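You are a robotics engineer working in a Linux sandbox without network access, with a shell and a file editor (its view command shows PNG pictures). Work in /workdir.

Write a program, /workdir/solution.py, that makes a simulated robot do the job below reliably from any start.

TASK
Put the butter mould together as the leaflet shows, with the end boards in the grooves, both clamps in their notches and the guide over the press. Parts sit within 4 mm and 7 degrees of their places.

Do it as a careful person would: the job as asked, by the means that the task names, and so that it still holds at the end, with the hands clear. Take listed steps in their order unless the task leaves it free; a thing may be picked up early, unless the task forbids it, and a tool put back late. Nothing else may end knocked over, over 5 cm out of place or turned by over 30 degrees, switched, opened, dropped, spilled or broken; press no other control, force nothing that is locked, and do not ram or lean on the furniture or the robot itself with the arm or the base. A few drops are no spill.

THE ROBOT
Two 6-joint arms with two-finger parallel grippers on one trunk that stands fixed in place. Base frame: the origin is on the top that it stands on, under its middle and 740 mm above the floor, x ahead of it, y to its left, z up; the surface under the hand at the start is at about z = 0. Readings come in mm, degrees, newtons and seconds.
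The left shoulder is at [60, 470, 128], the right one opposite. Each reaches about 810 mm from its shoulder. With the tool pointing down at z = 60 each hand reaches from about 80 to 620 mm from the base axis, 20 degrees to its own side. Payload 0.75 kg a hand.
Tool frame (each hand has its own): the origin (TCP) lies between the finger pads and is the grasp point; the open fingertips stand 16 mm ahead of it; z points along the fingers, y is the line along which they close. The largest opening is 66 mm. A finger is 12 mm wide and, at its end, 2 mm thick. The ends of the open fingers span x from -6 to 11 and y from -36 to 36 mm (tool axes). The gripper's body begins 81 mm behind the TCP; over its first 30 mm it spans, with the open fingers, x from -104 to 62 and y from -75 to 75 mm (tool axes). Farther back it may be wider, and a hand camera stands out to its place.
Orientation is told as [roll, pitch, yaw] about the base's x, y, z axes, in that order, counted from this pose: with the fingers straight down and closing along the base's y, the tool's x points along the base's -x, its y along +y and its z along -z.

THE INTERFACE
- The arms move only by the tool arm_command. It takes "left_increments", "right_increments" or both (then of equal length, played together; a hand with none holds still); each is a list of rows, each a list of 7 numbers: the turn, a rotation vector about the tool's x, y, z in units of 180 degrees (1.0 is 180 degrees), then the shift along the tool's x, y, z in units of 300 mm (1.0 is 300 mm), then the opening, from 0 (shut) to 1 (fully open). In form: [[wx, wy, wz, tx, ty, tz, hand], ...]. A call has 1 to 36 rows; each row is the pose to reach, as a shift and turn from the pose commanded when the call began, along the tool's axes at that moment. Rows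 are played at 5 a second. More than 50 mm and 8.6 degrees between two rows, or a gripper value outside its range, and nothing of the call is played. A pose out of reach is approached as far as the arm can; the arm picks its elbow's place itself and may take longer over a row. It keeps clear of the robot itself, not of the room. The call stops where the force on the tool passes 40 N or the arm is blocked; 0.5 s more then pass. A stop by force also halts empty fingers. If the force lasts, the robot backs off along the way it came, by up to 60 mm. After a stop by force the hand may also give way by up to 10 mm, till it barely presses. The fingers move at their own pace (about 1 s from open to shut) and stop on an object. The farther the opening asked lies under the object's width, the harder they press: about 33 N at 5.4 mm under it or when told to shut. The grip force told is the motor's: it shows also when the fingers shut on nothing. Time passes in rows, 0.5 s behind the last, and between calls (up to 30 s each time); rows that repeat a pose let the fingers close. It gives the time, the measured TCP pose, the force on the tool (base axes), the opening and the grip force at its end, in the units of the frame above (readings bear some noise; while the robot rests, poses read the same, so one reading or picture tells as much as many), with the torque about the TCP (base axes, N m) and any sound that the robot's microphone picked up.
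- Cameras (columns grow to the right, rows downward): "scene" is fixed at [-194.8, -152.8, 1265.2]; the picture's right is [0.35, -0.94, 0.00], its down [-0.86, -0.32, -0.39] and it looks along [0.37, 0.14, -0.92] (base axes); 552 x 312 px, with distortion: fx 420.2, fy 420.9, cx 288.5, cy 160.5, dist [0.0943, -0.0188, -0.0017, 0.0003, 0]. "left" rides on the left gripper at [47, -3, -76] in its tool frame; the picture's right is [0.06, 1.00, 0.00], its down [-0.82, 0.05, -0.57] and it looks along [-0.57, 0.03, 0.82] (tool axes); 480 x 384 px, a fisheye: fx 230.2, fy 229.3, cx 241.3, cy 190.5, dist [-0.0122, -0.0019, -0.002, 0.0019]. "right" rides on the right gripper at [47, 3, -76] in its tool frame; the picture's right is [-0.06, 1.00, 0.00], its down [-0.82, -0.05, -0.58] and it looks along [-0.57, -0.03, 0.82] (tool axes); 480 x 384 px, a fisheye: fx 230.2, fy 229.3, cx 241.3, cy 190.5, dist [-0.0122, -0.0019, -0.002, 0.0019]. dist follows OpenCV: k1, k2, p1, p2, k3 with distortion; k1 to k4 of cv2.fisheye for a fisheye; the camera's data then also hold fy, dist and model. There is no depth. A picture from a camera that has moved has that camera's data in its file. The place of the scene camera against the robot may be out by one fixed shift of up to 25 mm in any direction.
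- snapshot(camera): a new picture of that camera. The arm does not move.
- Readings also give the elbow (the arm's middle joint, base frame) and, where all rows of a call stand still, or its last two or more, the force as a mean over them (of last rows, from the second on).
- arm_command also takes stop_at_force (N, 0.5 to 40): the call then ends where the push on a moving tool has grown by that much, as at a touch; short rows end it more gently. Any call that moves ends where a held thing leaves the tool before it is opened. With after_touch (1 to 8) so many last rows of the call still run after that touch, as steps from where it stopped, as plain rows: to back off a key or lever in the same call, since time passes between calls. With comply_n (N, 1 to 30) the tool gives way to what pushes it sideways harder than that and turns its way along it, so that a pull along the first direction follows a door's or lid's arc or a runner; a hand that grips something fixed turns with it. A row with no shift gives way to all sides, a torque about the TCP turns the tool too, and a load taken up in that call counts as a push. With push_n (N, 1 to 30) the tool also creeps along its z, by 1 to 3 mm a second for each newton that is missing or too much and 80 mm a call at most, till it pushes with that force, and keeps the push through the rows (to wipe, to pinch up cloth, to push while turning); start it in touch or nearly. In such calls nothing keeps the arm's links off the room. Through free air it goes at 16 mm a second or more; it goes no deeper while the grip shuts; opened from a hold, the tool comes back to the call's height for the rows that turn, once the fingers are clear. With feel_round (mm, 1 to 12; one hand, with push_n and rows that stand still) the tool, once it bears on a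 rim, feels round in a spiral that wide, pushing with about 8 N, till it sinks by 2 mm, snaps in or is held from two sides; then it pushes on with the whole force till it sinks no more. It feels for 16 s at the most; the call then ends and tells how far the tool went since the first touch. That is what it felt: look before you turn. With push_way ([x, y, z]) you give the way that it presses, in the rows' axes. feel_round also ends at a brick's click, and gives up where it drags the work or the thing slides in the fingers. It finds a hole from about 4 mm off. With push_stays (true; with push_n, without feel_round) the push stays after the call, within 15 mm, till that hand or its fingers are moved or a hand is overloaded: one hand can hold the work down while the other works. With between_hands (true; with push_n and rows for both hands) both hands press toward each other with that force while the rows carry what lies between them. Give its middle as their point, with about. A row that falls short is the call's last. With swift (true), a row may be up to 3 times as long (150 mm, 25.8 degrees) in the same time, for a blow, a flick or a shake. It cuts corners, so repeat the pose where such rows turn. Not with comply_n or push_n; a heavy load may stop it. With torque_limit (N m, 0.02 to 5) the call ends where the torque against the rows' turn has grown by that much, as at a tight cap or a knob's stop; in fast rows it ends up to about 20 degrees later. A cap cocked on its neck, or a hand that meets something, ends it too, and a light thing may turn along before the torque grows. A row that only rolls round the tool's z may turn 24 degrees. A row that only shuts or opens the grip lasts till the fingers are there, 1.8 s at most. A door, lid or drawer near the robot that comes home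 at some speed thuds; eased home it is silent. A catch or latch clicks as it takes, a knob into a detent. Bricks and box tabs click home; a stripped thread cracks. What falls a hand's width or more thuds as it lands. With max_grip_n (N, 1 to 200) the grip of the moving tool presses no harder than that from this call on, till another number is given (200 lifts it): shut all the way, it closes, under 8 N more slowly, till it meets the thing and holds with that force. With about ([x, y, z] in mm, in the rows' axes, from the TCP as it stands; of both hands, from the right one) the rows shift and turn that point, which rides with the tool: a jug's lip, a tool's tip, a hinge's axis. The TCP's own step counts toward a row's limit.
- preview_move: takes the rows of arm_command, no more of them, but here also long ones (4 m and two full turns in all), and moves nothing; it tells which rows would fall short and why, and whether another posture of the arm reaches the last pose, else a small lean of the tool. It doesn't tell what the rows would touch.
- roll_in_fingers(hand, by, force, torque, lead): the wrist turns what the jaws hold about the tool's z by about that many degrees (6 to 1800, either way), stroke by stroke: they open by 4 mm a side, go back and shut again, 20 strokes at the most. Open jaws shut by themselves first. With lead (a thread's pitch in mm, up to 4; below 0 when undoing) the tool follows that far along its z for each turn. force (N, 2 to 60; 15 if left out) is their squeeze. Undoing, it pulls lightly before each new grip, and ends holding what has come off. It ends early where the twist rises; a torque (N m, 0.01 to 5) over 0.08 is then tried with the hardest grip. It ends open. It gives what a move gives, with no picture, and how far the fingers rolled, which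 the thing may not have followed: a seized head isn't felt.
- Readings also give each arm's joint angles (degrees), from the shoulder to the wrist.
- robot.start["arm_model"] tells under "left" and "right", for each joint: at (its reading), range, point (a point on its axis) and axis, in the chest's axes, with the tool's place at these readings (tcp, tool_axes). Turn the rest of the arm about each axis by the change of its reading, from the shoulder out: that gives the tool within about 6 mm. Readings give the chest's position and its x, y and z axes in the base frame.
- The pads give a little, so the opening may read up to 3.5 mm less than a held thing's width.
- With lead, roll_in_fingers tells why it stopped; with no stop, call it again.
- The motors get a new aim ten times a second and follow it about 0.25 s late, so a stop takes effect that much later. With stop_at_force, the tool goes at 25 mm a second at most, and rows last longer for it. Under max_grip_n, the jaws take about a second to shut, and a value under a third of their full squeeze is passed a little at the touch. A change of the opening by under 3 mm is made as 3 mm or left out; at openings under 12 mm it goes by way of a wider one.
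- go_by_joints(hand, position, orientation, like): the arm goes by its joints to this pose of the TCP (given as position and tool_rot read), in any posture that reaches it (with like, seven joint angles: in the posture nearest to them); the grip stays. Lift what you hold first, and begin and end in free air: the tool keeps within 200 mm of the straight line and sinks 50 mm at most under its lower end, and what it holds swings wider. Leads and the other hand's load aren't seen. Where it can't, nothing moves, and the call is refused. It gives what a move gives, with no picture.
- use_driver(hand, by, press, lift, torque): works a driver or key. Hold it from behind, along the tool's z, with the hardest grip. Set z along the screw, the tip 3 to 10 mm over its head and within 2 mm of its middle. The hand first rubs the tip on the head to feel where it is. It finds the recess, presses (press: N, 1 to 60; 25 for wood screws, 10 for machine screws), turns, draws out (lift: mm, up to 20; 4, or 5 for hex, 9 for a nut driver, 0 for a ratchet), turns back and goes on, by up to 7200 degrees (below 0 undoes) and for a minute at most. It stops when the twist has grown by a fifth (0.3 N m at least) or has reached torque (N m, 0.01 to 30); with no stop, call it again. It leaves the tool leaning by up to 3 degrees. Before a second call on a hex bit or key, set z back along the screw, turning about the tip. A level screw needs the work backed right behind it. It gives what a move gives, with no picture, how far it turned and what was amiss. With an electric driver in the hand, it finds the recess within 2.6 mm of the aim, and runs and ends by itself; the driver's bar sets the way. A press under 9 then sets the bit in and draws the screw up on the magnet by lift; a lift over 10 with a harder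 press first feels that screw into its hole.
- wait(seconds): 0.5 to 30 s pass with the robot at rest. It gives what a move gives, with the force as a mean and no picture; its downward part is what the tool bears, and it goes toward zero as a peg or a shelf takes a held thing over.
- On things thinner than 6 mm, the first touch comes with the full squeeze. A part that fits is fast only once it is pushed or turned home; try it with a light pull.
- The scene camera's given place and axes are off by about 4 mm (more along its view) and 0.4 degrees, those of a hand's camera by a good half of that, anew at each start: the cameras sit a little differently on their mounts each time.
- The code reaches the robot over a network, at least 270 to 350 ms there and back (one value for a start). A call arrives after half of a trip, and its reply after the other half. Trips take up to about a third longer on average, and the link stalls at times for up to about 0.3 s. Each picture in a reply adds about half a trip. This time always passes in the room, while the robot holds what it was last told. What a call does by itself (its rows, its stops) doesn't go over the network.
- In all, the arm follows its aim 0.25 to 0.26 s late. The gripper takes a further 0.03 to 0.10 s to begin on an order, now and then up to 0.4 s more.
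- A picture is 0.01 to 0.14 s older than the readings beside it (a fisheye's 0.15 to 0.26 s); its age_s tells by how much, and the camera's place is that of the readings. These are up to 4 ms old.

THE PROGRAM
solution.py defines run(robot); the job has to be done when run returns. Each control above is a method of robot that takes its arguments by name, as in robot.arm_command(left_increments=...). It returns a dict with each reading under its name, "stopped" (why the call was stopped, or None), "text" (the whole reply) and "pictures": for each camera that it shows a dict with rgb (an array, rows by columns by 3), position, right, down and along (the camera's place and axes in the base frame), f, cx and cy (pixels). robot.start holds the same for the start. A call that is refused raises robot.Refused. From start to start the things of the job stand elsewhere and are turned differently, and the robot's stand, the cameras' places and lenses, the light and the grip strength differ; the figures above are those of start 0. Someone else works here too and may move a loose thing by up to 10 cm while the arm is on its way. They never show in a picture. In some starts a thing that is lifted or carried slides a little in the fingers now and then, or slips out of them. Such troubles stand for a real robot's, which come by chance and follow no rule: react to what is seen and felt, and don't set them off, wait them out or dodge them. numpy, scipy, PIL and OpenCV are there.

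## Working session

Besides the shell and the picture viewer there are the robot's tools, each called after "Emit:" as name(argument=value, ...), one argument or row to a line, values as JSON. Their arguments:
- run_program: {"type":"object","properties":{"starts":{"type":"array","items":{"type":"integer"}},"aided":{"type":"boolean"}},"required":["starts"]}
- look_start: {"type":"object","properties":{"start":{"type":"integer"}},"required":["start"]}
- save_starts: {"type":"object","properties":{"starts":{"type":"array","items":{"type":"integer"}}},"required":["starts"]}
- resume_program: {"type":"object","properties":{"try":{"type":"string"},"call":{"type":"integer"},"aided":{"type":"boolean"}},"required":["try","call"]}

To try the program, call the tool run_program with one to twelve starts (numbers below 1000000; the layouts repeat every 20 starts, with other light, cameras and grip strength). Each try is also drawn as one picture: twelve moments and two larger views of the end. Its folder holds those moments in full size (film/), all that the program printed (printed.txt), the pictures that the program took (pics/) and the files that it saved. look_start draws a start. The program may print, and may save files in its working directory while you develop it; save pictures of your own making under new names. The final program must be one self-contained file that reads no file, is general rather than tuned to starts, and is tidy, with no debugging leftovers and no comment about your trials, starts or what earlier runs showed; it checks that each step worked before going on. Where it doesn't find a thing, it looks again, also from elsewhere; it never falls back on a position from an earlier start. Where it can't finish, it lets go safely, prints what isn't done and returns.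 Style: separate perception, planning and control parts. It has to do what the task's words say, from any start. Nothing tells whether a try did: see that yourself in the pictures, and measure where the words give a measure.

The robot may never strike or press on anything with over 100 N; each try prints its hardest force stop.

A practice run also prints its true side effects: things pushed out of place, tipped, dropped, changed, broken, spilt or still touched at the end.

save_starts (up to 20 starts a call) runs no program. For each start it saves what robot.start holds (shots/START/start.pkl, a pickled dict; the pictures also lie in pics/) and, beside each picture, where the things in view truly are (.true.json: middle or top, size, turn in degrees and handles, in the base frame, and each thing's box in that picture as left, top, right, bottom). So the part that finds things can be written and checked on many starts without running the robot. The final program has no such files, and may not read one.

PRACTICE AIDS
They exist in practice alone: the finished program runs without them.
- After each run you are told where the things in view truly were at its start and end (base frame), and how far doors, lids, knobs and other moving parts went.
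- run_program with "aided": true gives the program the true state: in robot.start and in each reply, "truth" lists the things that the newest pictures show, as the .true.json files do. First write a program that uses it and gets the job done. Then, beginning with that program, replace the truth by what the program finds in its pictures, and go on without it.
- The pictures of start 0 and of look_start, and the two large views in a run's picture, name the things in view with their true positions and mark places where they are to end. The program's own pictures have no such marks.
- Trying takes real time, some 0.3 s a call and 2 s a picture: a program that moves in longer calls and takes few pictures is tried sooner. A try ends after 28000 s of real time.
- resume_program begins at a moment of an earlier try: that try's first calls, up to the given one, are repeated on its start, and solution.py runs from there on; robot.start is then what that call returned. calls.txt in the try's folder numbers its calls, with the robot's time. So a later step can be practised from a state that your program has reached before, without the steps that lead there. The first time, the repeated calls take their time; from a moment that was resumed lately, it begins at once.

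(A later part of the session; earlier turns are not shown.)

Emit:
run_program(
  starts=[164,166,167,168,170,172,173,175,176,178,179,202],
)

```text
start 164: the program ran to its end; ended at 691 s after 320 calls; force stops 0; side effects: none; picture: runs/030_start164/film.png
truly, at the start (base frame, mm): butter mould base middle [196.0, 52.0, 21.0], turned 150.0 degrees; long mould side middle [286.0, 186.0, 48.0], turned -180.0 degrees; mould end board middle [244.0, -149.0, 44.0], turned -90.0 degrees; mould clamp middle [494.0, -148.0, 30.0], turned -178.0 degrees; long mould side middle [285.0, 261.0, 48.0], turned 0.0 degrees; mould end board middle [244.0, -214.0, 44.0], turned -90.0 degrees; mould clamp middle [434.0, -170.0, 30.0], turned -3.0 degrees; butter press middle [451.0, 207.0, 61.0], turned -86.0 degrees; press guide middle [426.0, -1.0, 25.0], turned 159.0 degrees; butter mould board middle [342.0, 21.0, 12.0], turned -90.0 degrees; butter mould leaflet middle [634.0, -25.0, 133.0], turned -88.0 degrees
truly, at the end (base frame, mm): butter mould base middle [272.0, 34.0, 23.0], turned 169.0 degrees; long mould side middle [279.0, 76.0, 63.0], turned 170.0 degrees; mould end board middle [211.0, 46.0, 68.0], turned -11.0 degrees; mould clamp middle [195.0, 48.0, 91.0], turned 169.0 degrees; long mould side middle [263.0, -6.0, 63.0], turned -10.0 degrees; mould end board middle [330.0, 24.0, 68.0], turned -11.0 degrees; mould clamp middle [347.0, 20.0, 91.0], turned 169.0 degrees; butter press middle [270.0, 34.0, 85.0], turned -10.0 degrees; press guide middle [271.0, 35.0, 102.0], turned 169.0 degrees
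The mould is put together.

start 166: the program ran to its end; ended at 808 s after 363 calls; force stops 0; side effects: none; picture: runs/030_start166/film.png
truly, at the start (base frame, mm): butter mould base middle [199.0, -48.0, 21.0], turned -176.0 degrees; long mould side middle [290.0, 160.0, 48.0], turned 180.0 degrees; mould end board middle [245.0, -175.0, 44.0], turned -90.0 degrees; mould clamp middle [253.0, -333.0, 19.0], turned 45.0 degrees; long mould side middle [290.0, 235.0, 48.0], turned 0.0 degrees; mould end board middle [245.0, -240.0, 44.0], turned -90.0 degrees; mould clamp middle [399.0, -265.0, 25.0], turned 120.0 degrees; butter press middle [330.0, 328.0, 50.0], turned 19.0 degrees; press guide middle [406.0, -62.0, 25.0], turned -140.0 degrees; butter mould board middle [345.0, -5.0, 12.0], turned -90.0 degrees; butter mould leaflet middle [657.0, 91.0, 133.0], turned -83.0 degrees
truly, at the end (base frame, mm): butter mould base middle [265.0, -7.0, 23.0], turned 105.0 degrees; long mould side middle [306.0, 3.0, 63.0], turned 105.0 degrees; mould end board middle [280.0, -66.0, 68.0], turned -75.0 degrees; mould clamp middle [284.0, -83.0, 91.0], turned 104.0 degrees; long mould side middle [224.0, -18.0, 63.0], turned -75.0 degrees; mould end board middle [249.0, 51.0, 68.0], turned 105.0 degrees; mould clamp middle [245.0, 67.0, 91.0], turned -75.0 degrees; butter press middle [265.0, -8.0, 85.0], turned -76.0 degrees; press guide middle [266.0, -9.0, 102.0], turned 105.0 degrees
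Setback: the left arm was stopped: stopped in row 6 (left hand): the held thing left the tool; the commanded pose is now the measured one
The mould is put together.

start 167: the program ran to its end; ended at 738 s after 324 calls; force stops 0; side effects: none; picture: runs/030_start167/film.png
truly, at the start (base frame, mm): butter mould base middle [198.0, 8.0, 23.0], turned -121.0 degrees; long mould side middle [290.0, 160.0, 48.0], turned 180.0 degrees; mould end board middle [245.0, -175.0, 44.0], turned -90.0 degrees; mould clamp middle [358.0, -307.0, 25.0], turned -27.0 degrees; long mould side middle [290.0, 235.0, 48.0], turned 0.0 degrees; mould end board middle [245.0, -240.0, 44.0], turned -90.0 degrees; mould clamp middle [487.0, -194.0, 30.0], turned 168.0 degrees; butter press middle [347.0, 320.0, 50.0], turned -3.0 degrees; press guide middle [431.0, -50.0, 25.0], turned 156.0 degrees; butter mould board middle [345.0, -5.0, 12.0], turned -90.0 degrees; butter mould leaflet middle [640.0, -1.0, 133.0], turned -91.0 degrees
truly, at the end (base frame, mm): butter mould base middle [241.0, -31.0, 23.0], turned -91.0 degrees; long mould side middle [198.0, -29.0, 63.0], turned -91.0 degrees; mould end board middle [239.0, -90.0, 68.0], turned -91.0 degrees; mould clamp middle [241.0, 46.0, 91.0], turned 89.0 degrees; long mould side middle [282.0, -31.0, 63.0], turned 89.0 degrees; mould end board middle [241.0, 31.0, 68.0], turned -91.0 degrees; mould clamp middle [239.0, -107.0, 91.0], turned 89.0 degrees; butter press middle [241.0, -29.0, 85.0], turned -91.0 degrees; press guide middle [241.0, -30.0, 102.0], turned 89.0 degrees
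The mould is put together.

start 168: the program ran to its end; ended at 707 s after 319 calls; force stops 0; side effects: none; picture: runs/030_start168/film.png
truly, at the start (base frame, mm): butter mould base middle [239.0, 3.0, 22.0], turned 9.0 degrees; long mould side middle [281.0, 161.0, 48.0], turned -178.0 degrees; mould end board middle [248.0, -175.0, 44.0], turned -88.0 degrees; mould clamp middle [393.0, -308.0, 25.0], turned -176.0 degrees; long mould side middle [278.0, 236.0, 48.0], turned 2.0 degrees; mould end board middle [251.0, -240.0, 44.0], turned -88.0 degrees; mould clamp middle [225.0, -327.0, 25.0], turned 154.0 degrees; butter press middle [258.0, 322.0, 56.0], turned 77.0 degrees; press guide middle [440.0, -19.0, 25.0], turned 149.0 degrees; butter mould board middle [342.0, -1.0, 12.0], turned -88.0 degrees; butter mould leaflet middle [651.0, 65.0, 133.0], turned -93.0 degrees
truly, at the end (base frame, mm): butter mould base middle [262.0, 21.0, 22.0], turned -1.0 degrees; long mould side middle [262.0, 63.0, 62.0], turned 179.0 degrees; mould end board middle [202.0, 22.0, 66.0], turned -1.0 degrees; mould clamp middle [338.0, 19.0, 91.0], turned 179.0 degrees; long mould side middle [261.0, -21.0, 62.0], turned -1.0 degrees; mould end board middle [322.0, 19.0, 67.0], turned -1.0 degrees; mould clamp middle [185.0, 23.0, 89.0], turned -1.0 degrees; butter press middle [262.0, 21.0, 84.0], turned 179.0 degrees; press guide middle [262.0, 21.0, 101.0], turned 179.0 degrees
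The mould is put together.

start 170: the program ran to its end; ended at 704 s after 319 calls; force stops 0; side effects: none; picture: runs/030_start170/film.png
truly, at the start (base frame, mm): butter mould base middle [233.0, -15.0, 22.0], turned 22.0 degrees; long mould side middle [289.0, 154.0, 48.0], turned 178.0 degrees; mould end board middle [231.0, -179.0, 44.0], turned -92.0 degrees; mould clamp middle [304.0, -335.0, 7.0], turned -135.0 degrees; long mould side middle [292.0, 229.0, 48.0], turned -2.0 degrees; mould end board middle [229.0, -244.0, 44.0], turned -92.0 degrees; mould clamp middle [431.0, -304.0, 25.0], turned -144.0 degrees; butter press middle [455.0, 168.0, 61.0], turned -88.0 degrees; press guide middle [441.0, 56.0, 25.0], turned 78.0 degrees; butter mould board middle [338.0, -13.0, 12.0], turned -92.0 degrees; butter mould leaflet middle [650.0, 66.0, 133.0], turned -95.0 degrees
truly, at the end (base frame, mm): butter mould base middle [270.0, -6.0, 23.0], turned 22.0 degrees; long mould side middle [254.0, 32.0, 63.0], turned -159.0 degrees; mould end board middle [214.0, -30.0, 68.0], turned 22.0 degrees; mould clamp middle [198.0, -35.0, 91.0], turned 22.0 degrees; long mould side middle [285.0, -46.0, 63.0], turned 22.0 degrees; mould end board middle [326.0, 15.0, 68.0], turned -158.0 degrees; mould clamp middle [341.0, 21.0, 91.0], turned -158.0 degrees; butter press middle [270.0, -8.0, 85.0], turned -158.0 degrees; press guide middle [270.0, -7.0, 102.0], turned 22.0 degrees
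The mould is put together.

start 172: the program ran to its end; ended at 752 s after 333 calls; force stops 0; side effects: none; picture: runs/030_start172/film.png
truly, at the start (base frame, mm): butter mould base middle [236.0, -74.0, 23.0], turned -78.0 degrees; long mould side middle [279.0, 111.0, 48.0], turned -178.0 degrees; mould end board middle [246.0, -226.0, 44.0], turned -88.0 degrees; mould clamp middle [365.0, -294.0, 25.0], turned 177.0 degrees; long mould side middle [277.0, 186.0, 48.0], turned 2.0 degrees; mould end board middle [248.0, -291.0, 44.0], turned -88.0 degrees; mould clamp middle [406.0, -288.0, 25.0], turned -177.0 degrees; butter press middle [427.0, 125.0, 61.0], turned 80.0 degrees; press guide middle [423.0, -23.0, 25.0], turned -107.0 degrees; butter mould board middle [340.0, -52.0, 12.0], turned -88.0 degrees; butter mould leaflet middle [652.0, -35.0, 133.0], turned -81.0 degrees
truly, at the end (base frame, mm): butter mould base middle [249.0, -59.0, 23.0], turned -78.0 degrees; long mould side middle [207.0, -68.0, 63.0], turned -78.0 degrees; mould end board middle [260.0, -119.0, 68.0], turned -78.0 degrees; mould clamp middle [233.0, 15.0, 91.0], turned 101.0 degrees; long mould side middle [290.0, -51.0, 63.0], turned 101.0 degrees; mould end board middle [236.0, -1.0, 68.0], turned 102.0 degrees; mould clamp middle [264.0, -136.0, 91.0], turned 102.0 degrees; butter press middle [250.0, -60.0, 85.0], turned 101.0 degrees; press guide middle [249.0, -60.0, 102.0], turned -78.0 degrees
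The mould is put together.

start 173: the program ran to its end; ended at 699 s after 320 calls; force stops 0; side effects: none; picture: runs/030_start173/film.png
truly, at the start (base frame, mm): butter mould base middle [170.0, 52.0, 23.0], turned -92.0 degrees; long mould side middle [185.0, 216.0, 48.0], turned 178.0 degrees; mould end board middle [130.0, -117.0, 44.0], turned -92.0 degrees; mould clamp middle [214.0, -320.0, 19.0], turned 66.0 degrees; long mould side middle [187.0, 291.0, 48.0], turned -2.0 degrees; mould end board middle [128.0, -182.0, 44.0], turned -92.0 degrees; mould clamp middle [333.0, -218.0, 25.0], turned -36.0 degrees; butter press middle [350.0, 232.0, 61.0], turned -88.0 degrees; press guide middle [366.0, 40.0, 25.0], turned 1.0 degrees; butter mould leaflet middle [523.0, -33.0, 133.0], turned -88.0 degrees; butter mould board middle [235.0, 50.0, 12.0], turned -92.0 degrees
truly, at the end (base frame, mm): butter mould base middle [226.0, 9.0, 23.0], turned -67.0 degrees; long mould side middle [265.0, 24.0, 63.0], turned 113.0 degrees; mould end board middle [249.0, -47.0, 68.0], turned 113.0 degrees; mould clamp middle [196.0, 78.0, 91.0], turned -67.0 degrees; long mould side middle [188.0, -8.0, 63.0], turned -67.0 degrees; mould end board middle [202.0, 64.0, 68.0], turned 113.0 degrees; mould clamp middle [256.0, -63.0, 91.0], turned -67.0 degrees; butter press middle [227.0, 9.0, 85.0], turned -67.0 degrees; press guide middle [227.0, 8.0, 102.0], turned -67.0 degrees
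The mould is put together.

start 175: the program ran to its end; ended at 1061 s after 472 calls; force stops 0; side effects: none; picture: runs/030_start175/film.png
truly, at the start (base frame, mm): butter mould base middle [227.0, 9.0, 22.0], turned 7.0 degrees; long mould side middle [290.0, 160.0, 48.0], turned 180.0 degrees; mould end board middle [245.0, -175.0, 44.0], turned -90.0 degrees; mould clamp middle [309.0, -315.0, 19.0], turned 78.0 degrees; long mould side middle [290.0, 235.0, 48.0], turned 0.0 degrees; mould end board middle [245.0, -240.0, 44.0], turned -90.0 degrees; mould clamp middle [159.0, -178.0, 19.0], turned 162.0 degrees; butter press middle [437.0, 276.0, 60.0], turned 88.0 degrees; press guide middle [452.0, -39.0, 25.0], turned 16.0 degrees; butter mould board middle [345.0, -5.0, 12.0], turned -90.0 degrees; butter mould leaflet middle [639.0, 28.0, 133.0], turned -86.0 degrees
truly, at the end (base frame, mm): butter mould base middle [275.0, 10.0, 23.0], turned 6.0 degrees; long mould side middle [270.0, 52.0, 63.0], turned -174.0 degrees; mould end board middle [215.0, 2.0, 68.0], turned 7.0 degrees; mould clamp middle [351.0, 18.0, 91.0], turned 6.0 degrees; long mould side middle [280.0, -32.0, 63.0], turned 6.0 degrees; mould end board middle [335.0, 15.0, 68.0], turned -174.0 degrees; mould clamp middle [198.0, 2.0, 91.0], turned -174.0 degrees; butter press middle [275.0, 9.0, 85.0], turned 6.0 degrees; press guide middle [274.0, 10.0, 102.0], turned 6.0 degrees
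Setback: the part in the seat side -y didn't sit right
Setback: the part in the seat side -y didn't sit right
The mould is put together.

start 176: the program ran to its end; ended at 718 s after 330 calls; force stops 0; side effects: none; picture: runs/030_start176/film.png
truly, at the start (base frame, mm): butter mould base middle [244.0, 50.0, 23.0], turned 58.0 degrees; long mould side middle [282.0, 207.0, 48.0], turned 178.0 degrees; mould end board middle [228.0, -127.0, 44.0], turned -92.0 degrees; mould clamp middle [339.0, -244.0, 25.0], turned -143.0 degrees; long mould side middle [285.0, 282.0, 48.0], turned -2.0 degrees; mould end board middle [226.0, -192.0, 44.0], turned -92.0 degrees; mould clamp middle [223.0, -262.0, 14.0], turned 61.0 degrees; butter press middle [473.0, 329.0, 58.0], turned -157.0 degrees; press guide middle [408.0, 93.0, 25.0], turned 177.0 degrees; butter mould board middle [333.0, 40.0, 12.0], turned -92.0 degrees; butter mould leaflet middle [663.0, -6.0, 133.0], turned -100.0 degrees
truly, at the end (base frame, mm): butter mould base middle [269.0, 1.0, 23.0], turned 17.0 degrees; long mould side middle [256.0, 42.0, 63.0], turned -163.0 degrees; mould end board middle [212.0, -18.0, 68.0], turned 17.0 degrees; mould clamp middle [342.0, 24.0, 91.0], turned -163.0 degrees; long mould side middle [281.0, -39.0, 63.0], turned 17.0 degrees; mould end board middle [327.0, 18.0, 68.0], turned -163.0 degrees; mould clamp middle [195.0, -21.0, 91.0], turned -163.0 degrees; butter press middle [269.0, 0.0, 85.0], turned -163.0 degrees; press guide middle [269.0, 1.0, 102.0], turned -163.0 degrees
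The mould is put together.

start 178: the program ran to its end; ended at 707 s after 327 calls; force stops 0; side effects: none; picture: runs/030_start178/film.png
truly, at the start (base frame, mm): butter mould base middle [207.0, 116.0, 22.0], turned -172.0 degrees; long mould side middle [284.0, 250.0, 48.0], turned 175.0 degrees; mould end board middle [211.0, -80.0, 44.0], turned -95.0 degrees; mould clamp middle [306.0, -309.0, 19.0], turned 70.0 degrees; long mould side middle [290.0, 325.0, 48.0], turned -5.0 degrees; mould end board middle [205.0, -144.0, 44.0], turned -95.0 degrees; mould clamp middle [401.0, -176.0, 25.0], turned -21.0 degrees; butter press middle [450.0, 256.0, 61.0], turned -91.0 degrees; press guide middle [410.0, 74.0, 25.0], turned -9.0 degrees; butter mould board middle [325.0, 81.0, 12.0], turned -95.0 degrees; butter mould leaflet middle [626.0, -53.0, 133.0], turned -90.0 degrees
truly, at the end (base frame, mm): butter mould base middle [248.0, 51.0, 22.0], turned 176.0 degrees; long mould side middle [250.0, 93.0, 62.0], turned 176.0 degrees; mould end board middle [187.0, 55.0, 66.0], turned -3.0 degrees; mould clamp middle [171.0, 55.0, 89.0], turned 177.0 degrees; long mould side middle [245.0, 9.0, 62.0], turned -3.0 degrees; mould end board middle [307.0, 48.0, 67.0], turned -3.0 degrees; mould clamp middle [325.0, 47.0, 91.0], turned 177.0 degrees; butter press middle [247.0, 51.0, 84.0], turned -3.0 degrees; press guide middle [247.0, 52.0, 101.0], turned -3.0 degrees; butter mould board middle [325.0, 81.0, 12.0], turned -95.0 degrees
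The mould is put together.

start 179: the program ran to its end; ended at 1570 s after 645 calls; force stops 0; side effects: none; picture: runs/030_start179/film.png
truly, at the start (base frame, mm): butter mould base middle [199.0, -1.0, 22.0], turned -51.0 degrees; long mould side middle [290.0, 160.0, 48.0], turned 180.0 degrees; mould end board middle [245.0, -175.0, 44.0], turned -90.0 degrees; mould clamp middle [492.0, -219.0, 30.0], turned 170.0 degrees; long mould side middle [290.0, 235.0, 48.0], turned 0.0 degrees; mould end board middle [245.0, -240.0, 44.0], turned -90.0 degrees; mould clamp middle [151.0, -237.0, 19.0], turned -22.0 degrees; butter press middle [455.0, 180.0, 61.0], turned -86.0 degrees; press guide middle [429.0, -105.0, 25.0], turned -104.0 degrees; butter mould board middle [345.0, -5.0, 12.0], turned -90.0 degrees; butter mould leaflet middle [658.0, 36.0, 133.0], turned -87.0 degrees
truly, at the end (base frame, mm): butter mould base middle [276.0, 26.0, 23.0], turned -25.0 degrees; long mould side middle [293.0, 65.0, 63.0], turned 155.0 degrees; mould end board middle [330.0, 1.0, 68.0], turned -25.0 degrees; mould clamp middle [344.0, -7.0, 91.0], turned 155.0 degrees; long mould side middle [257.0, -11.0, 63.0], turned -25.0 degrees; mould end board middle [221.0, 53.0, 68.0], turned -25.0 degrees; mould clamp middle [205.0, 59.0, 91.0], turned -25.0 degrees; butter press middle [275.0, 28.0, 85.0], turned -25.0 degrees; press guide middle [276.0, 28.0, 102.0], turned -25.0 degrees
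Setback: the base can't be brought to a good place
Setback: the base can't be brought to a good place
Setback: the base can't be brought to a good place
The mould is put together.

start 202: the program ran to its end; ended at 696 s after 323 calls; force stops 0; side effects: none; picture: runs/030_start202/film.png
truly, at the start (base frame, mm): butter mould base middle [218.0, 3.0, 23.0], turned 35.0 degrees; long mould side middle [268.0, 161.0, 48.0], turned 174.0 degrees; mould end board middle [189.0, -167.0, 44.0], turned -96.0 degrees; mould clamp middle [289.0, -314.0, 19.0], turned 112.0 degrees; long mould side middle [275.0, 236.0, 48.0], turned -6.0 degrees; mould end board middle [183.0, -232.0, 44.0], turned -96.0 degrees; mould clamp middle [387.0, -306.0, 25.0], turned -13.0 degrees; butter press middle [416.0, 147.0, 61.0], turned 91.0 degrees; press guide middle [409.0, -15.0, 25.0], turned 167.0 degrees; butter mould board middle [306.0, -8.0, 12.0], turned -96.0 degrees; butter mould leaflet middle [648.0, -110.0, 133.0], turned -85.0 degrees
truly, at the end (base frame, mm): butter mould base middle [241.0, 6.0, 23.0], turned 35.0 degrees; long mould side middle [216.0, 40.0, 63.0], turned -145.0 degrees; mould end board middle [192.0, -30.0, 68.0], turned 35.0 degrees; mould clamp middle [177.0, -39.0, 91.0], turned -145.0 degrees; long mould side middle [265.0, -29.0, 63.0], turned 35.0 degrees; mould end board middle [290.0, 39.0, 68.0], turned -145.0 degrees; mould clamp middle [303.0, 49.0, 91.0], turned -145.0 degrees; butter press middle [239.0, 7.0, 85.0], turned 35.0 degrees; press guide middle [240.0, 6.0, 102.0], turned -145.0 degrees
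The mould is put together.
```

```bash
cd /workdir; md5sum solution.py; cat src/check.py; python3 src/check.py <<'EOF'
164 272 34 23 169 279 76 63 170 211 46 68 -11 195 48 91 169 263 -6 63 -10 330 24 68 -11 347 20 91 169 270 34 85 -10 271 35 102 169
166 265 -7 23 105 306 3 63 105 280 -66 68 -75 284 -83 91 104 224 -18 63 -75 249 51 68 105 245 67 91 -75 265 -8 85 -76 266 -9 102 105
167 241 -31 23 -91 198 -29 63 -91 239 -90 68 -91 241 46 91 89 282 -31 63 89 241 31 68 -91 239 -107 91 89 241 -29 85 -91 241 -30 102 89
168 262 21 22 -1 262 63 62 179 202 22 66 -1 338 19 91 179 261 -21 62 -1 322 19 67 -1 185 23 89 -1 262 21 84 179 262 21 101 179
170 270 -6 23 22 254 32 63 -159 214 -30 68 22 198 -35 91 22 285 -46 63 22 326 15 68 -158 341 21 91 -158 270 -8 85 -158 270 -7 102 22
172 249 -59 23 -78 207 -68 63 -78 260 -119 68 -78 233 15 91 101 290 -51 63 101 236 -1 68 102 264 -136 91 102 250 -60 85 101 249 -60 102 -78
173 226 9 23 -67 265 24 63 113 249 -47 68 113 196 78 91 -67 188 -8 63 -67 202 64 68 113 256 -63 91 -67 227 9 85 -67 227 8 102 -67
175 275 10 23 6 270 52 63 -174 215 2 68 7 351 18 91 6 280 -32 63 6 335 15 68 -174 198 2 91 -174 275 9 85 6 274 10 102 6
176 269 1 23 17 256 42 63 -163 212 -18 68 17 342 24 91 -163 281 -39 63 17 327 18 68 -163 195 -21 91 -163 269 0 85 -163 269 1 102 -163
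178 248 51 22 176 250 93 62 176 187 55 66 -3 171 55 89 177 245 9 62 -3 307 48 67 -3 325 47 91 177 247 51 84 -3 247 52 101 -3
179 276 26 23 -25 293 65 63 155 330 1 68 -25 344 -7 91 155 257 -11 63 -25 221 53 68 -25 205 59 91 -25 275 28 85 -25 276 28 102 -25
202 241 6 23 35 216 40 63 -145 192 -30 68 35 177 -39 91 -145 265 -29 63 35 290 39 68 -145 303 49 91 -145 239 7 85 35 240 6 102 -145
EOF
```

```text
a150cef53e51f2b064a9f87cdb178c9b  solution.py
"""Lines: start, then x y z yaw for base side end clamp side end clamp press guide (the order of the reply)."""
import sys, numpy as np
K = "base side end clamp side end clamp press guide".split()
G = dict(side=[(0, 42, 40), (0, -42, 40)], end=[(60, 0, 45), (-60, 0, 45)], clamp=[(77, 0, 68), (-77, 0, 68)], press=[(0, 0, 62)], guide=[(0, 0, 79)])
for line in sys.stdin:
    v = line.split()
    if not v: continue
    a = np.array(v[1:], float).reshape(9, 4); b = a[0]; c, s = np.cos(np.radians(b[3])), np.sin(np.radians(b[3]))
    worst, turn, used = (0, ""), 0, set()
    for k, p in zip(K[1:], a[1:]):
        d = p[:3] - b[:3]; d = np.array([c * d[0] + s * d[1], -s * d[0] + c * d[1], d[2]])
        e = [np.linalg.norm(d - g) for g in G[k]]; used.add((k, int(np.argmin(e))))
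        worst = max(worst, (min(e), k)); turn = max(turn, abs((p[3] - b[3] + 90) % 180 - 90))
    print(v[0], f"worst {worst[0]:.1f} mm ({worst[1]}), turn {turn:.0f} deg,", "OK" if worst[0] < 4 and turn < 7 and len(used) == 8 else "FAILED")
164 worst 2.2 mm (end), turn 1 deg, OK
166 worst 2.2 mm (guide), turn 1 deg, OK
167 worst 2.3 mm (end), turn 0 deg, OK
168 worst 1.6 mm (clamp), turn 0 deg, OK
170 worst 2.0 mm (press), turn 1 deg, OK
172 worst 2.0 mm (end), turn 1 deg, OK
173 worst 1.9 mm (clamp), turn 0 deg, OK
175 worst 1.8 mm (end), turn 1 deg, OK
176 worst 1.5 mm (end), turn 0 deg, OK
178 worst 1.7 mm (clamp), turn 1 deg, OK
179 worst 2.2 mm (press), turn 0 deg, OK
202 worst 2.2 mm (press), turn 0 deg, OK
```

View /workdir/runs/030_start179/film.png

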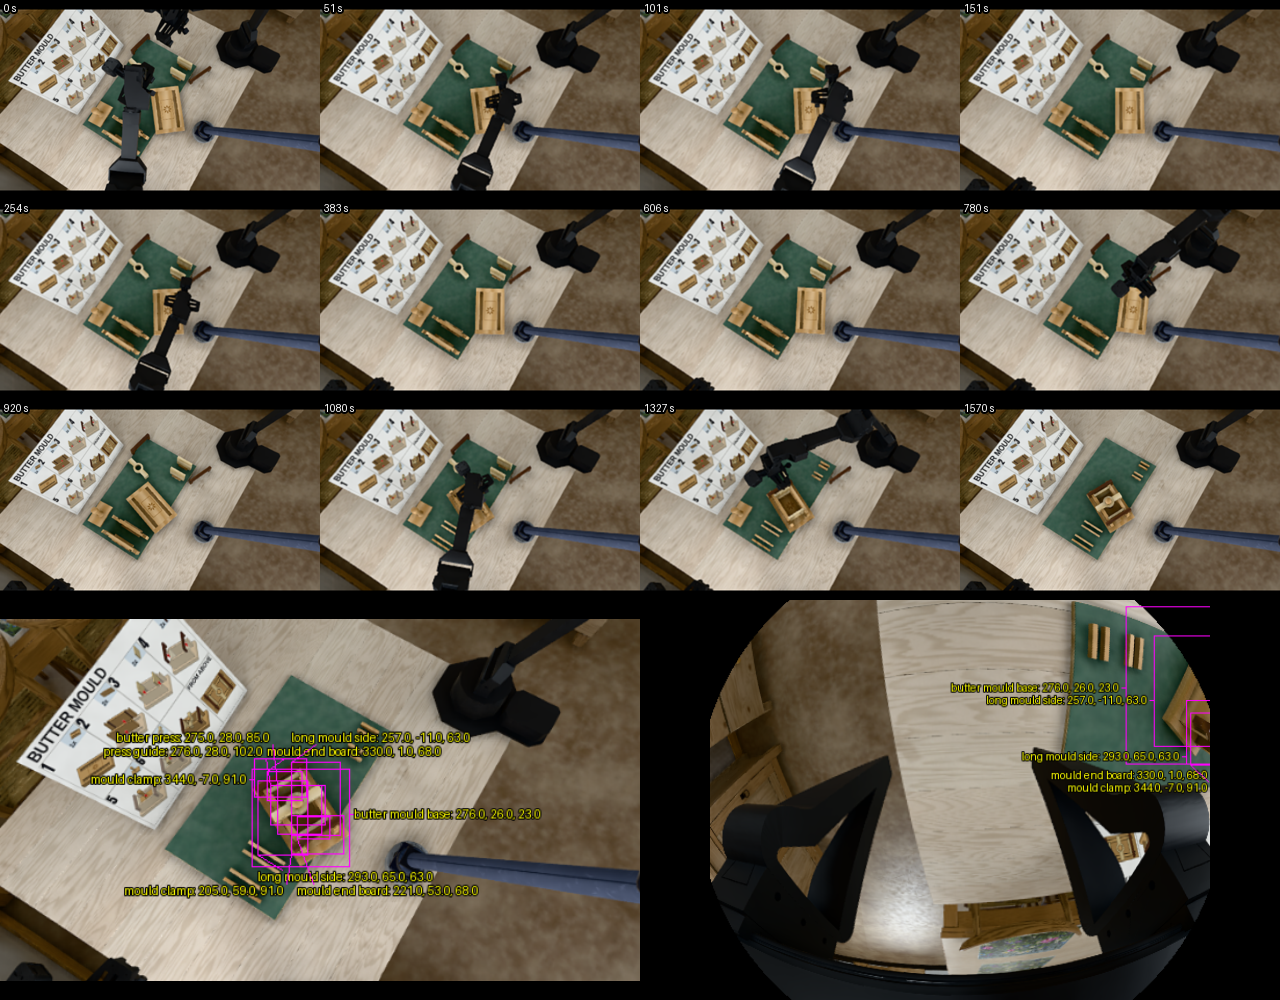

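View /workdir/runs/030_start175/film.png

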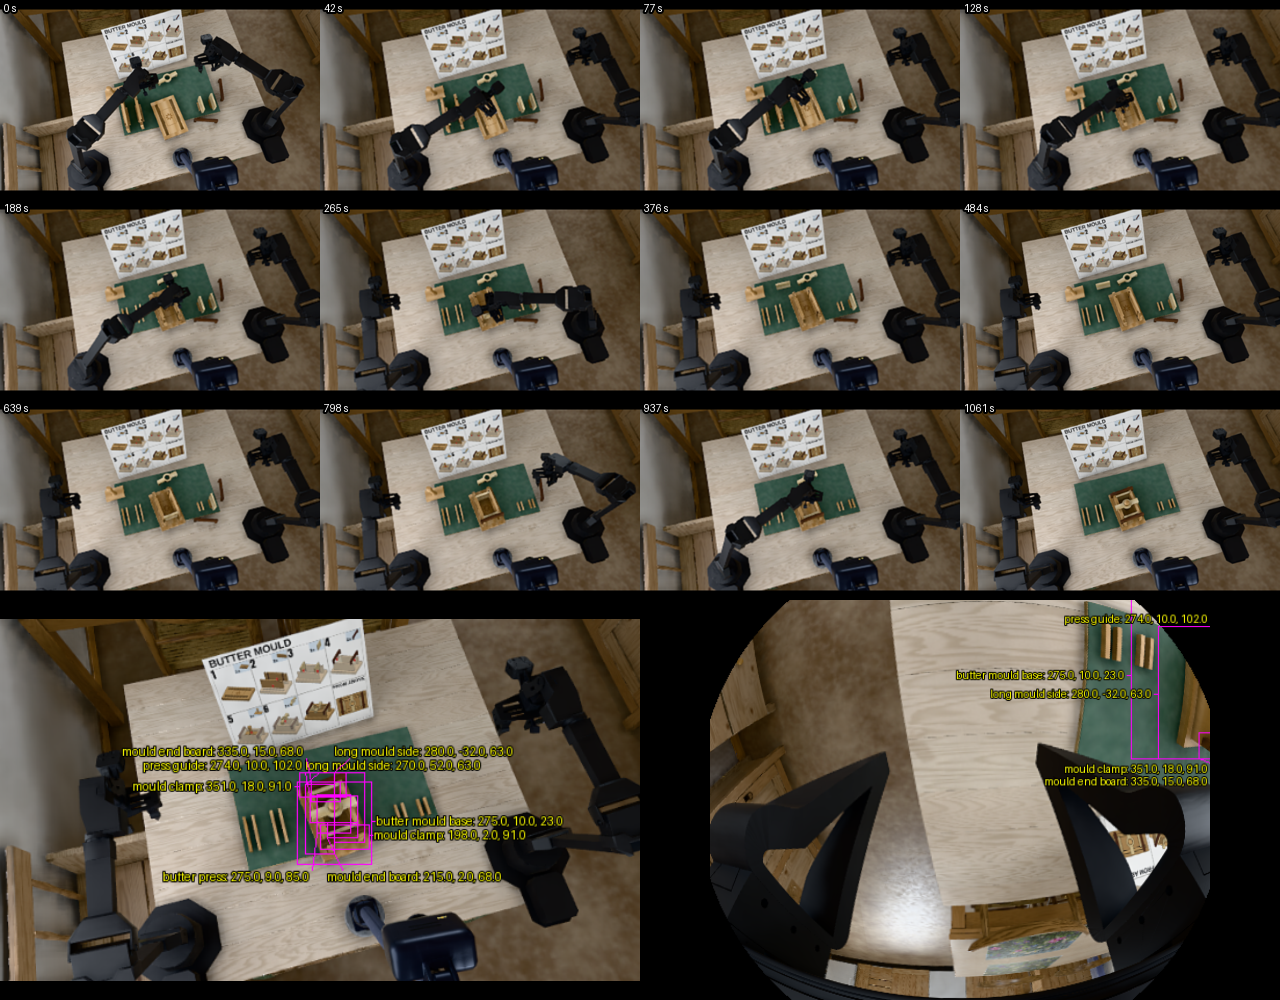

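View /workdir/runs/030_start166/film.png

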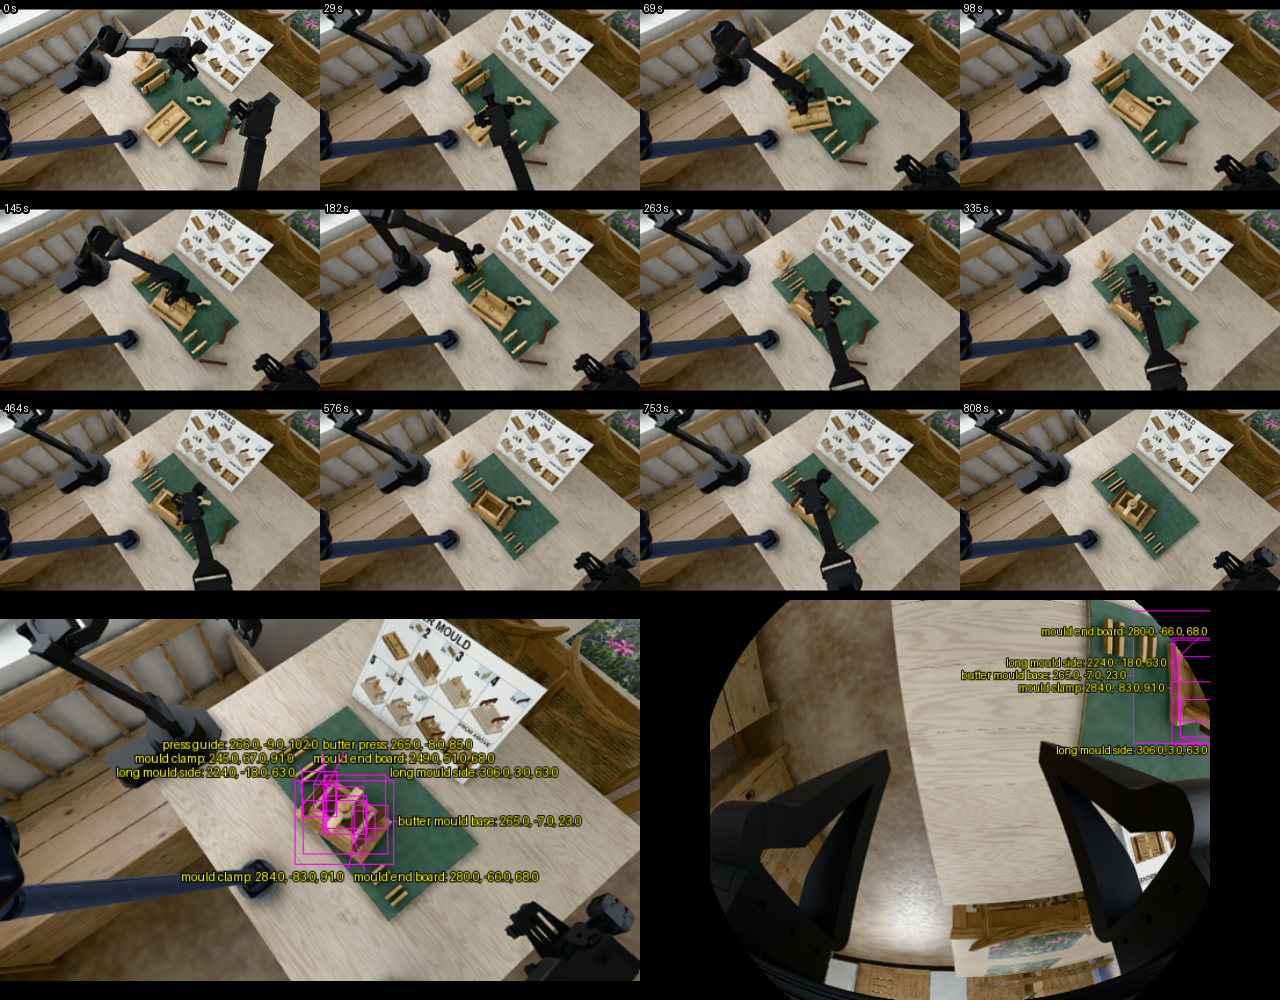

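```bash
cd /workdir && grep -n "^def plan_base_move" -B32 -A62 src/p7_plan.py | cut -d- -f2- | cut -c1-125; ls runs/030_start179/pics | grep png | head -60 | tr '\n' ' '; cat /tmp/sheet.py; head -60 runs/030_start179/calls.txt | tr '\n' ';'
```

```text
    points = apply(inverse(lane) @ body.frame, body.shape.skin)
    points = points[np.abs(points[:, 1]) < opening / 2 + 5]
    rear = points[points[:, 0] < points[:, 0].min() + 8.0]
    for arm, half, tilt, depth in itertools.product(arms, (0, 180), (0, -15, 15), (8.0, 6.0, 4.0)):
        tool = lane @ pinch((rear[:, 0].min() - 15.0, 0, rear[:, 2].max() - depth), half, tilt)
        tools = [pose(share * way) @ tool for share in np.linspace(0, 1.3, 7)] + [shift(z=40) @ tool]
        options.append((strain(arm, tools) + abs(tilt) / 10 - depth, arm, tools))
    for arm, tools in cheapest(options):
        if min(hand_clearance(belief, tool, opening, name) for tool in tools) > 1.5:
            return Grasp(arm, inverse(body.frame) @ tools[0], 0.0, opening)
    return None


def workable(belief, arms, base, seats, tilts):
    """Whether the base would stand firm there, with every seat in reach of the arm on its parts' side."""
    loads = apply(inverse(belief["mat"].frame) @ base, [(x, y, 0) for x in (-68, 68) for y in (-44, 44)])
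    if (np.abs(loads[:, :2]) > MAT_HALF).any():
        return False

    def suits(arm, handling, tool):
        elbow = arm.mount.joints(shift(z=handling.gates[0] + HOVER) @ tool)[2]
        return elbow > 31 and slack(arm.mount.joints(tool)) > 6 and pole_clearance(apply(tool, PALM.corners)) > 38

    for seat in seats:
        handling, arm = HANDLING[kind_of(seat)], arms["left" if kind_of(seat) in ("side", "press") else "right"]
        angles = (0, 180) if len(handling.angles) == 2 else (0, -45, 45, 180, 135, 225)
        if not any(suits(arm, handling, base @ SEATS[seat] @ pinch((0, 0, handling.tips), angle, tilt))
                   for angle in angles for tilt in tilts):
            return False
    return True


379:def plan_base_move(belief, arms, ignored=()):
    """The nearest workable place that the base can be moved to by its rim, and how; None if there is none."""
    start = belief["base"].frame
    level = shift(start[0, 3], start[1, 3], MAT_TOP) @ turn("z", heading(start))
    moves = itertools.product(range(-144, 145, 12), range(-144, 145, 12), range(-90, 91, 10))
    moves = sorted(moves, key=lambda move: math.hypot(move[0], move[1], 1.2 * move[2]))
    skin = SHAPES["base"].skin
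    skin = skin[(np.abs(skin[:, :2]) > (104, 64)).any(1) & (skin[:, 2] > 8)]

    def room(frame):
        points = apply(frame, skin)
        return min(clearance(belief, points, "base", "mat", *ignored), rack_clearance(belief, points))

    for tilts, margin in (((0, -10, 10), 14.0), ((0, -20, 20), 6.0), ((0, -20, 20, -32, 32), 3.0)):
        for x, y, yaw in moves:
            goal = shift(x, y) @ level @ turn("z", yaw)
            if not (workable(belief, arms, shift(x=-6) @ goal, (), tilts)
                    and workable(belief, arms, goal, SEATS, tilts)):
                continue
            if room(goal) < margin or min(map(room, between(level, goal, 8))) < min(4.0, room(level) - 0.5):
                continue
            grasp = rim_grasp(belief, arms, [start] + between(level, goal, 3), ignored)
            if grasp:
                return Plan(grasp, goal=goal)
    return None


def rim_grasp(belief, arms, frames, ignored):
    """The easiest pinch of the base's rim, one finger in a slot, that can follow it through the frames."""
    options = []
    for arm, y, x, angle, tilt in itertools.product(arms.values(), (-59, 59), (0, -30, 30), (0, 180), (0, -12, 12)):
        hold = pinch((x, y, SLOT_FLOOR + 2.0 + abs(tilt) / 12), angle, tilt)
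        tools = [frame @ hold for frame in frames]
        rolls = [arm.mount.joints(tool)[5] for tool in tools]
        if np.ptp(rolls) < 150:
            cost = strain(arm, tools + [shift(z=50) @ tools[0], shift(z=50) @ tools[-1]])
            options.append((cost + (tilt / 8) ** 2 + abs(x) / 20 + tools[0][0, 3] / 20, arm, hold, tools))
    for arm, hold, tools in cheapest(options):
        if all(hand_clearance(belief, tool, 30.0, "base", "mat", *ignored) > 6.0 for tool in tools):
            return Grasp(arm, hold, 18.0, 30.0)
    return None


def plan_clearing(belief, arms):
    """A loose part that keeps the base from a workable place, with the frames that the base would pass."""
    loose = [name for name in belief.bodies if kind_of(name) in ("clamp", "press", "guide")]
    plan = plan_base_move(belief, arms, loose)
    if plan is None or not loose:
        return None
    way = between(belief["base"].frame, plan.goal, 4)
    return min(loose, key=lambda name: min(SHAPES["base"].gap(apply(inverse(frame) @ belief[name].frame,
                                                                     belief[name].shape.skin)) for frame in way)), way


def viewpoint(arms, spot, range_):
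    """An arm and a tool pose from which the hand's camera looks at a spot; None if there is none."""
    options = []
    for arm, tilt, yaw in itertools.product(arms, range(0, -41, -10), (0, -30, 30)):
        away = spot - shoulder(arm.side)
        tool = pinch((0, 0, 0), math.degrees(math.atan2(away[1], away[0])) + yaw, tilt)
        tool = pose(spot - apply(tool, LENS + range_ * np.array([-0.2, 0.0, 1.0]))) @ tool
        if tool[2, 3] > 140:
            cost = strain(arm, [tool]) + (tilt / 20) ** 2 + abs(yaw) / 30 + np.linalg.norm(away) / 100
000_left.png 000_right.png 000_scene.png 004_scene.png 005_scene.png 008_right.png 013_left.png 015_left.png 019_left.png 038_right.png 044_left.png 048_left.png 066_right.png 070_left.png 074_left.png 092_right.png 094_right.png 097_right.png 101_left.png 104_left.png 121_right.png 124_left.png 128_left.png 143_scene.png 145_right.png 149_left.png 151_left.png 154_left.png 170_right.png 173_left.png 177_left.png 194_right.png 198_left.png 201_left.png 216_right.png 220_left.png 223_left.png 237_right.png 241_left.png 244_left.png 258_right.png 261_left.png 264_left.png 281_scene.png 283_right.png 286_left.png 288_left.png 291_left.png 305_right.png 309_left.png 312_left.png 328_right.png 330_right.png 333_right.png 347_right.png 350_right.png 352_right.png 354_right.png 357_right.png 371_right.png import sys, cv2, numpy as np, glob, os
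run, out = sys.argv[1], sys.argv[2]
ids = sys.argv[3:]
tiles=[]
for i in ids:
    f = sorted(glob.glob(f"{run}/pics/{int(i):03d}_*.png"))[0]
    im = cv2.imread(f); im = cv2.resize(im,(480,384))
    cv2.putText(im, os.path.basename(f), (5,18), 0, 0.55, (0,0,255), 2)
    tiles.append(im)
while len(tiles)%4: tiles.append(np.zeros_like(tiles[0]))
cv2.imwrite(out, np.vstack([np.hstack(tiles[i:i+4]) for i in range(0,len(tiles),4)]))
1 6.4 s arm_command;2 10.8 s arm_command;3 11.1 s snapshot;4 11.6 s snapshot;5 29.8 s arm_command;6 30.1 s snapshot;7 35.7 s arm_command;8 41.1 s arm_command;9 41.4 s snapshot;10 45.9 s arm_command;11 46.2 s snapshot;12 49.1 s arm_command;13 51.1 s arm_command;14 51.4 s snapshot;15 54.2 s arm_command;16 56.2 s arm_command;17 58.6 s arm_command;18 60.3 s arm_command;19 64.3 s arm_command;20 68.5 s arm_command;21 71.5 s arm_command;22 72.7 s arm_command;23 74.1 s arm_command;24 76.7 s arm_command;25 83.5 s arm_command;26 88.4 s arm_command;27 88.7 s snapshot;28 94.2 s arm_command;29 100.9 s arm_command;30 101.2 s snapshot;31 103.7 s arm_command;32 107.5 s arm_command;33 107.8 s snapshot;34 110.5 s arm_command;35 111.9 s arm_command;36 113.7 s arm_command;37 116.2 s arm_command;38 117.6 s arm_command;39 121.0 s arm_command;40 124.6 s arm_command;41 127.4 s arm_command;42 128.6 s arm_command;43 130.6 s arm_command;44 133.2 s arm_command;45 140.0 s arm_command;46 144.8 s arm_command;47 145.1 s snapshot;48 150.8 s arm_command;49 158.4 s arm_command;50 158.7 s snapshot;51 161.3 s arm_command;52 162.9 s arm_command;53 163.2 s snapshot;54 165.8 s arm_command;55 167.2 s arm_command;56 169.2 s arm_command;57 171.7 s arm_command;58 173.3 s arm_command;59 176.5 s arm_command;60 180.1 s arm_command;
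```

```bash
cd /workdir && python3 /tmp/sheet.py runs/030_start179 view/a.png 8 15 19 38 44 48 66 74 92 104 121 128 143 201 216 281
```

```text
(no output)
```

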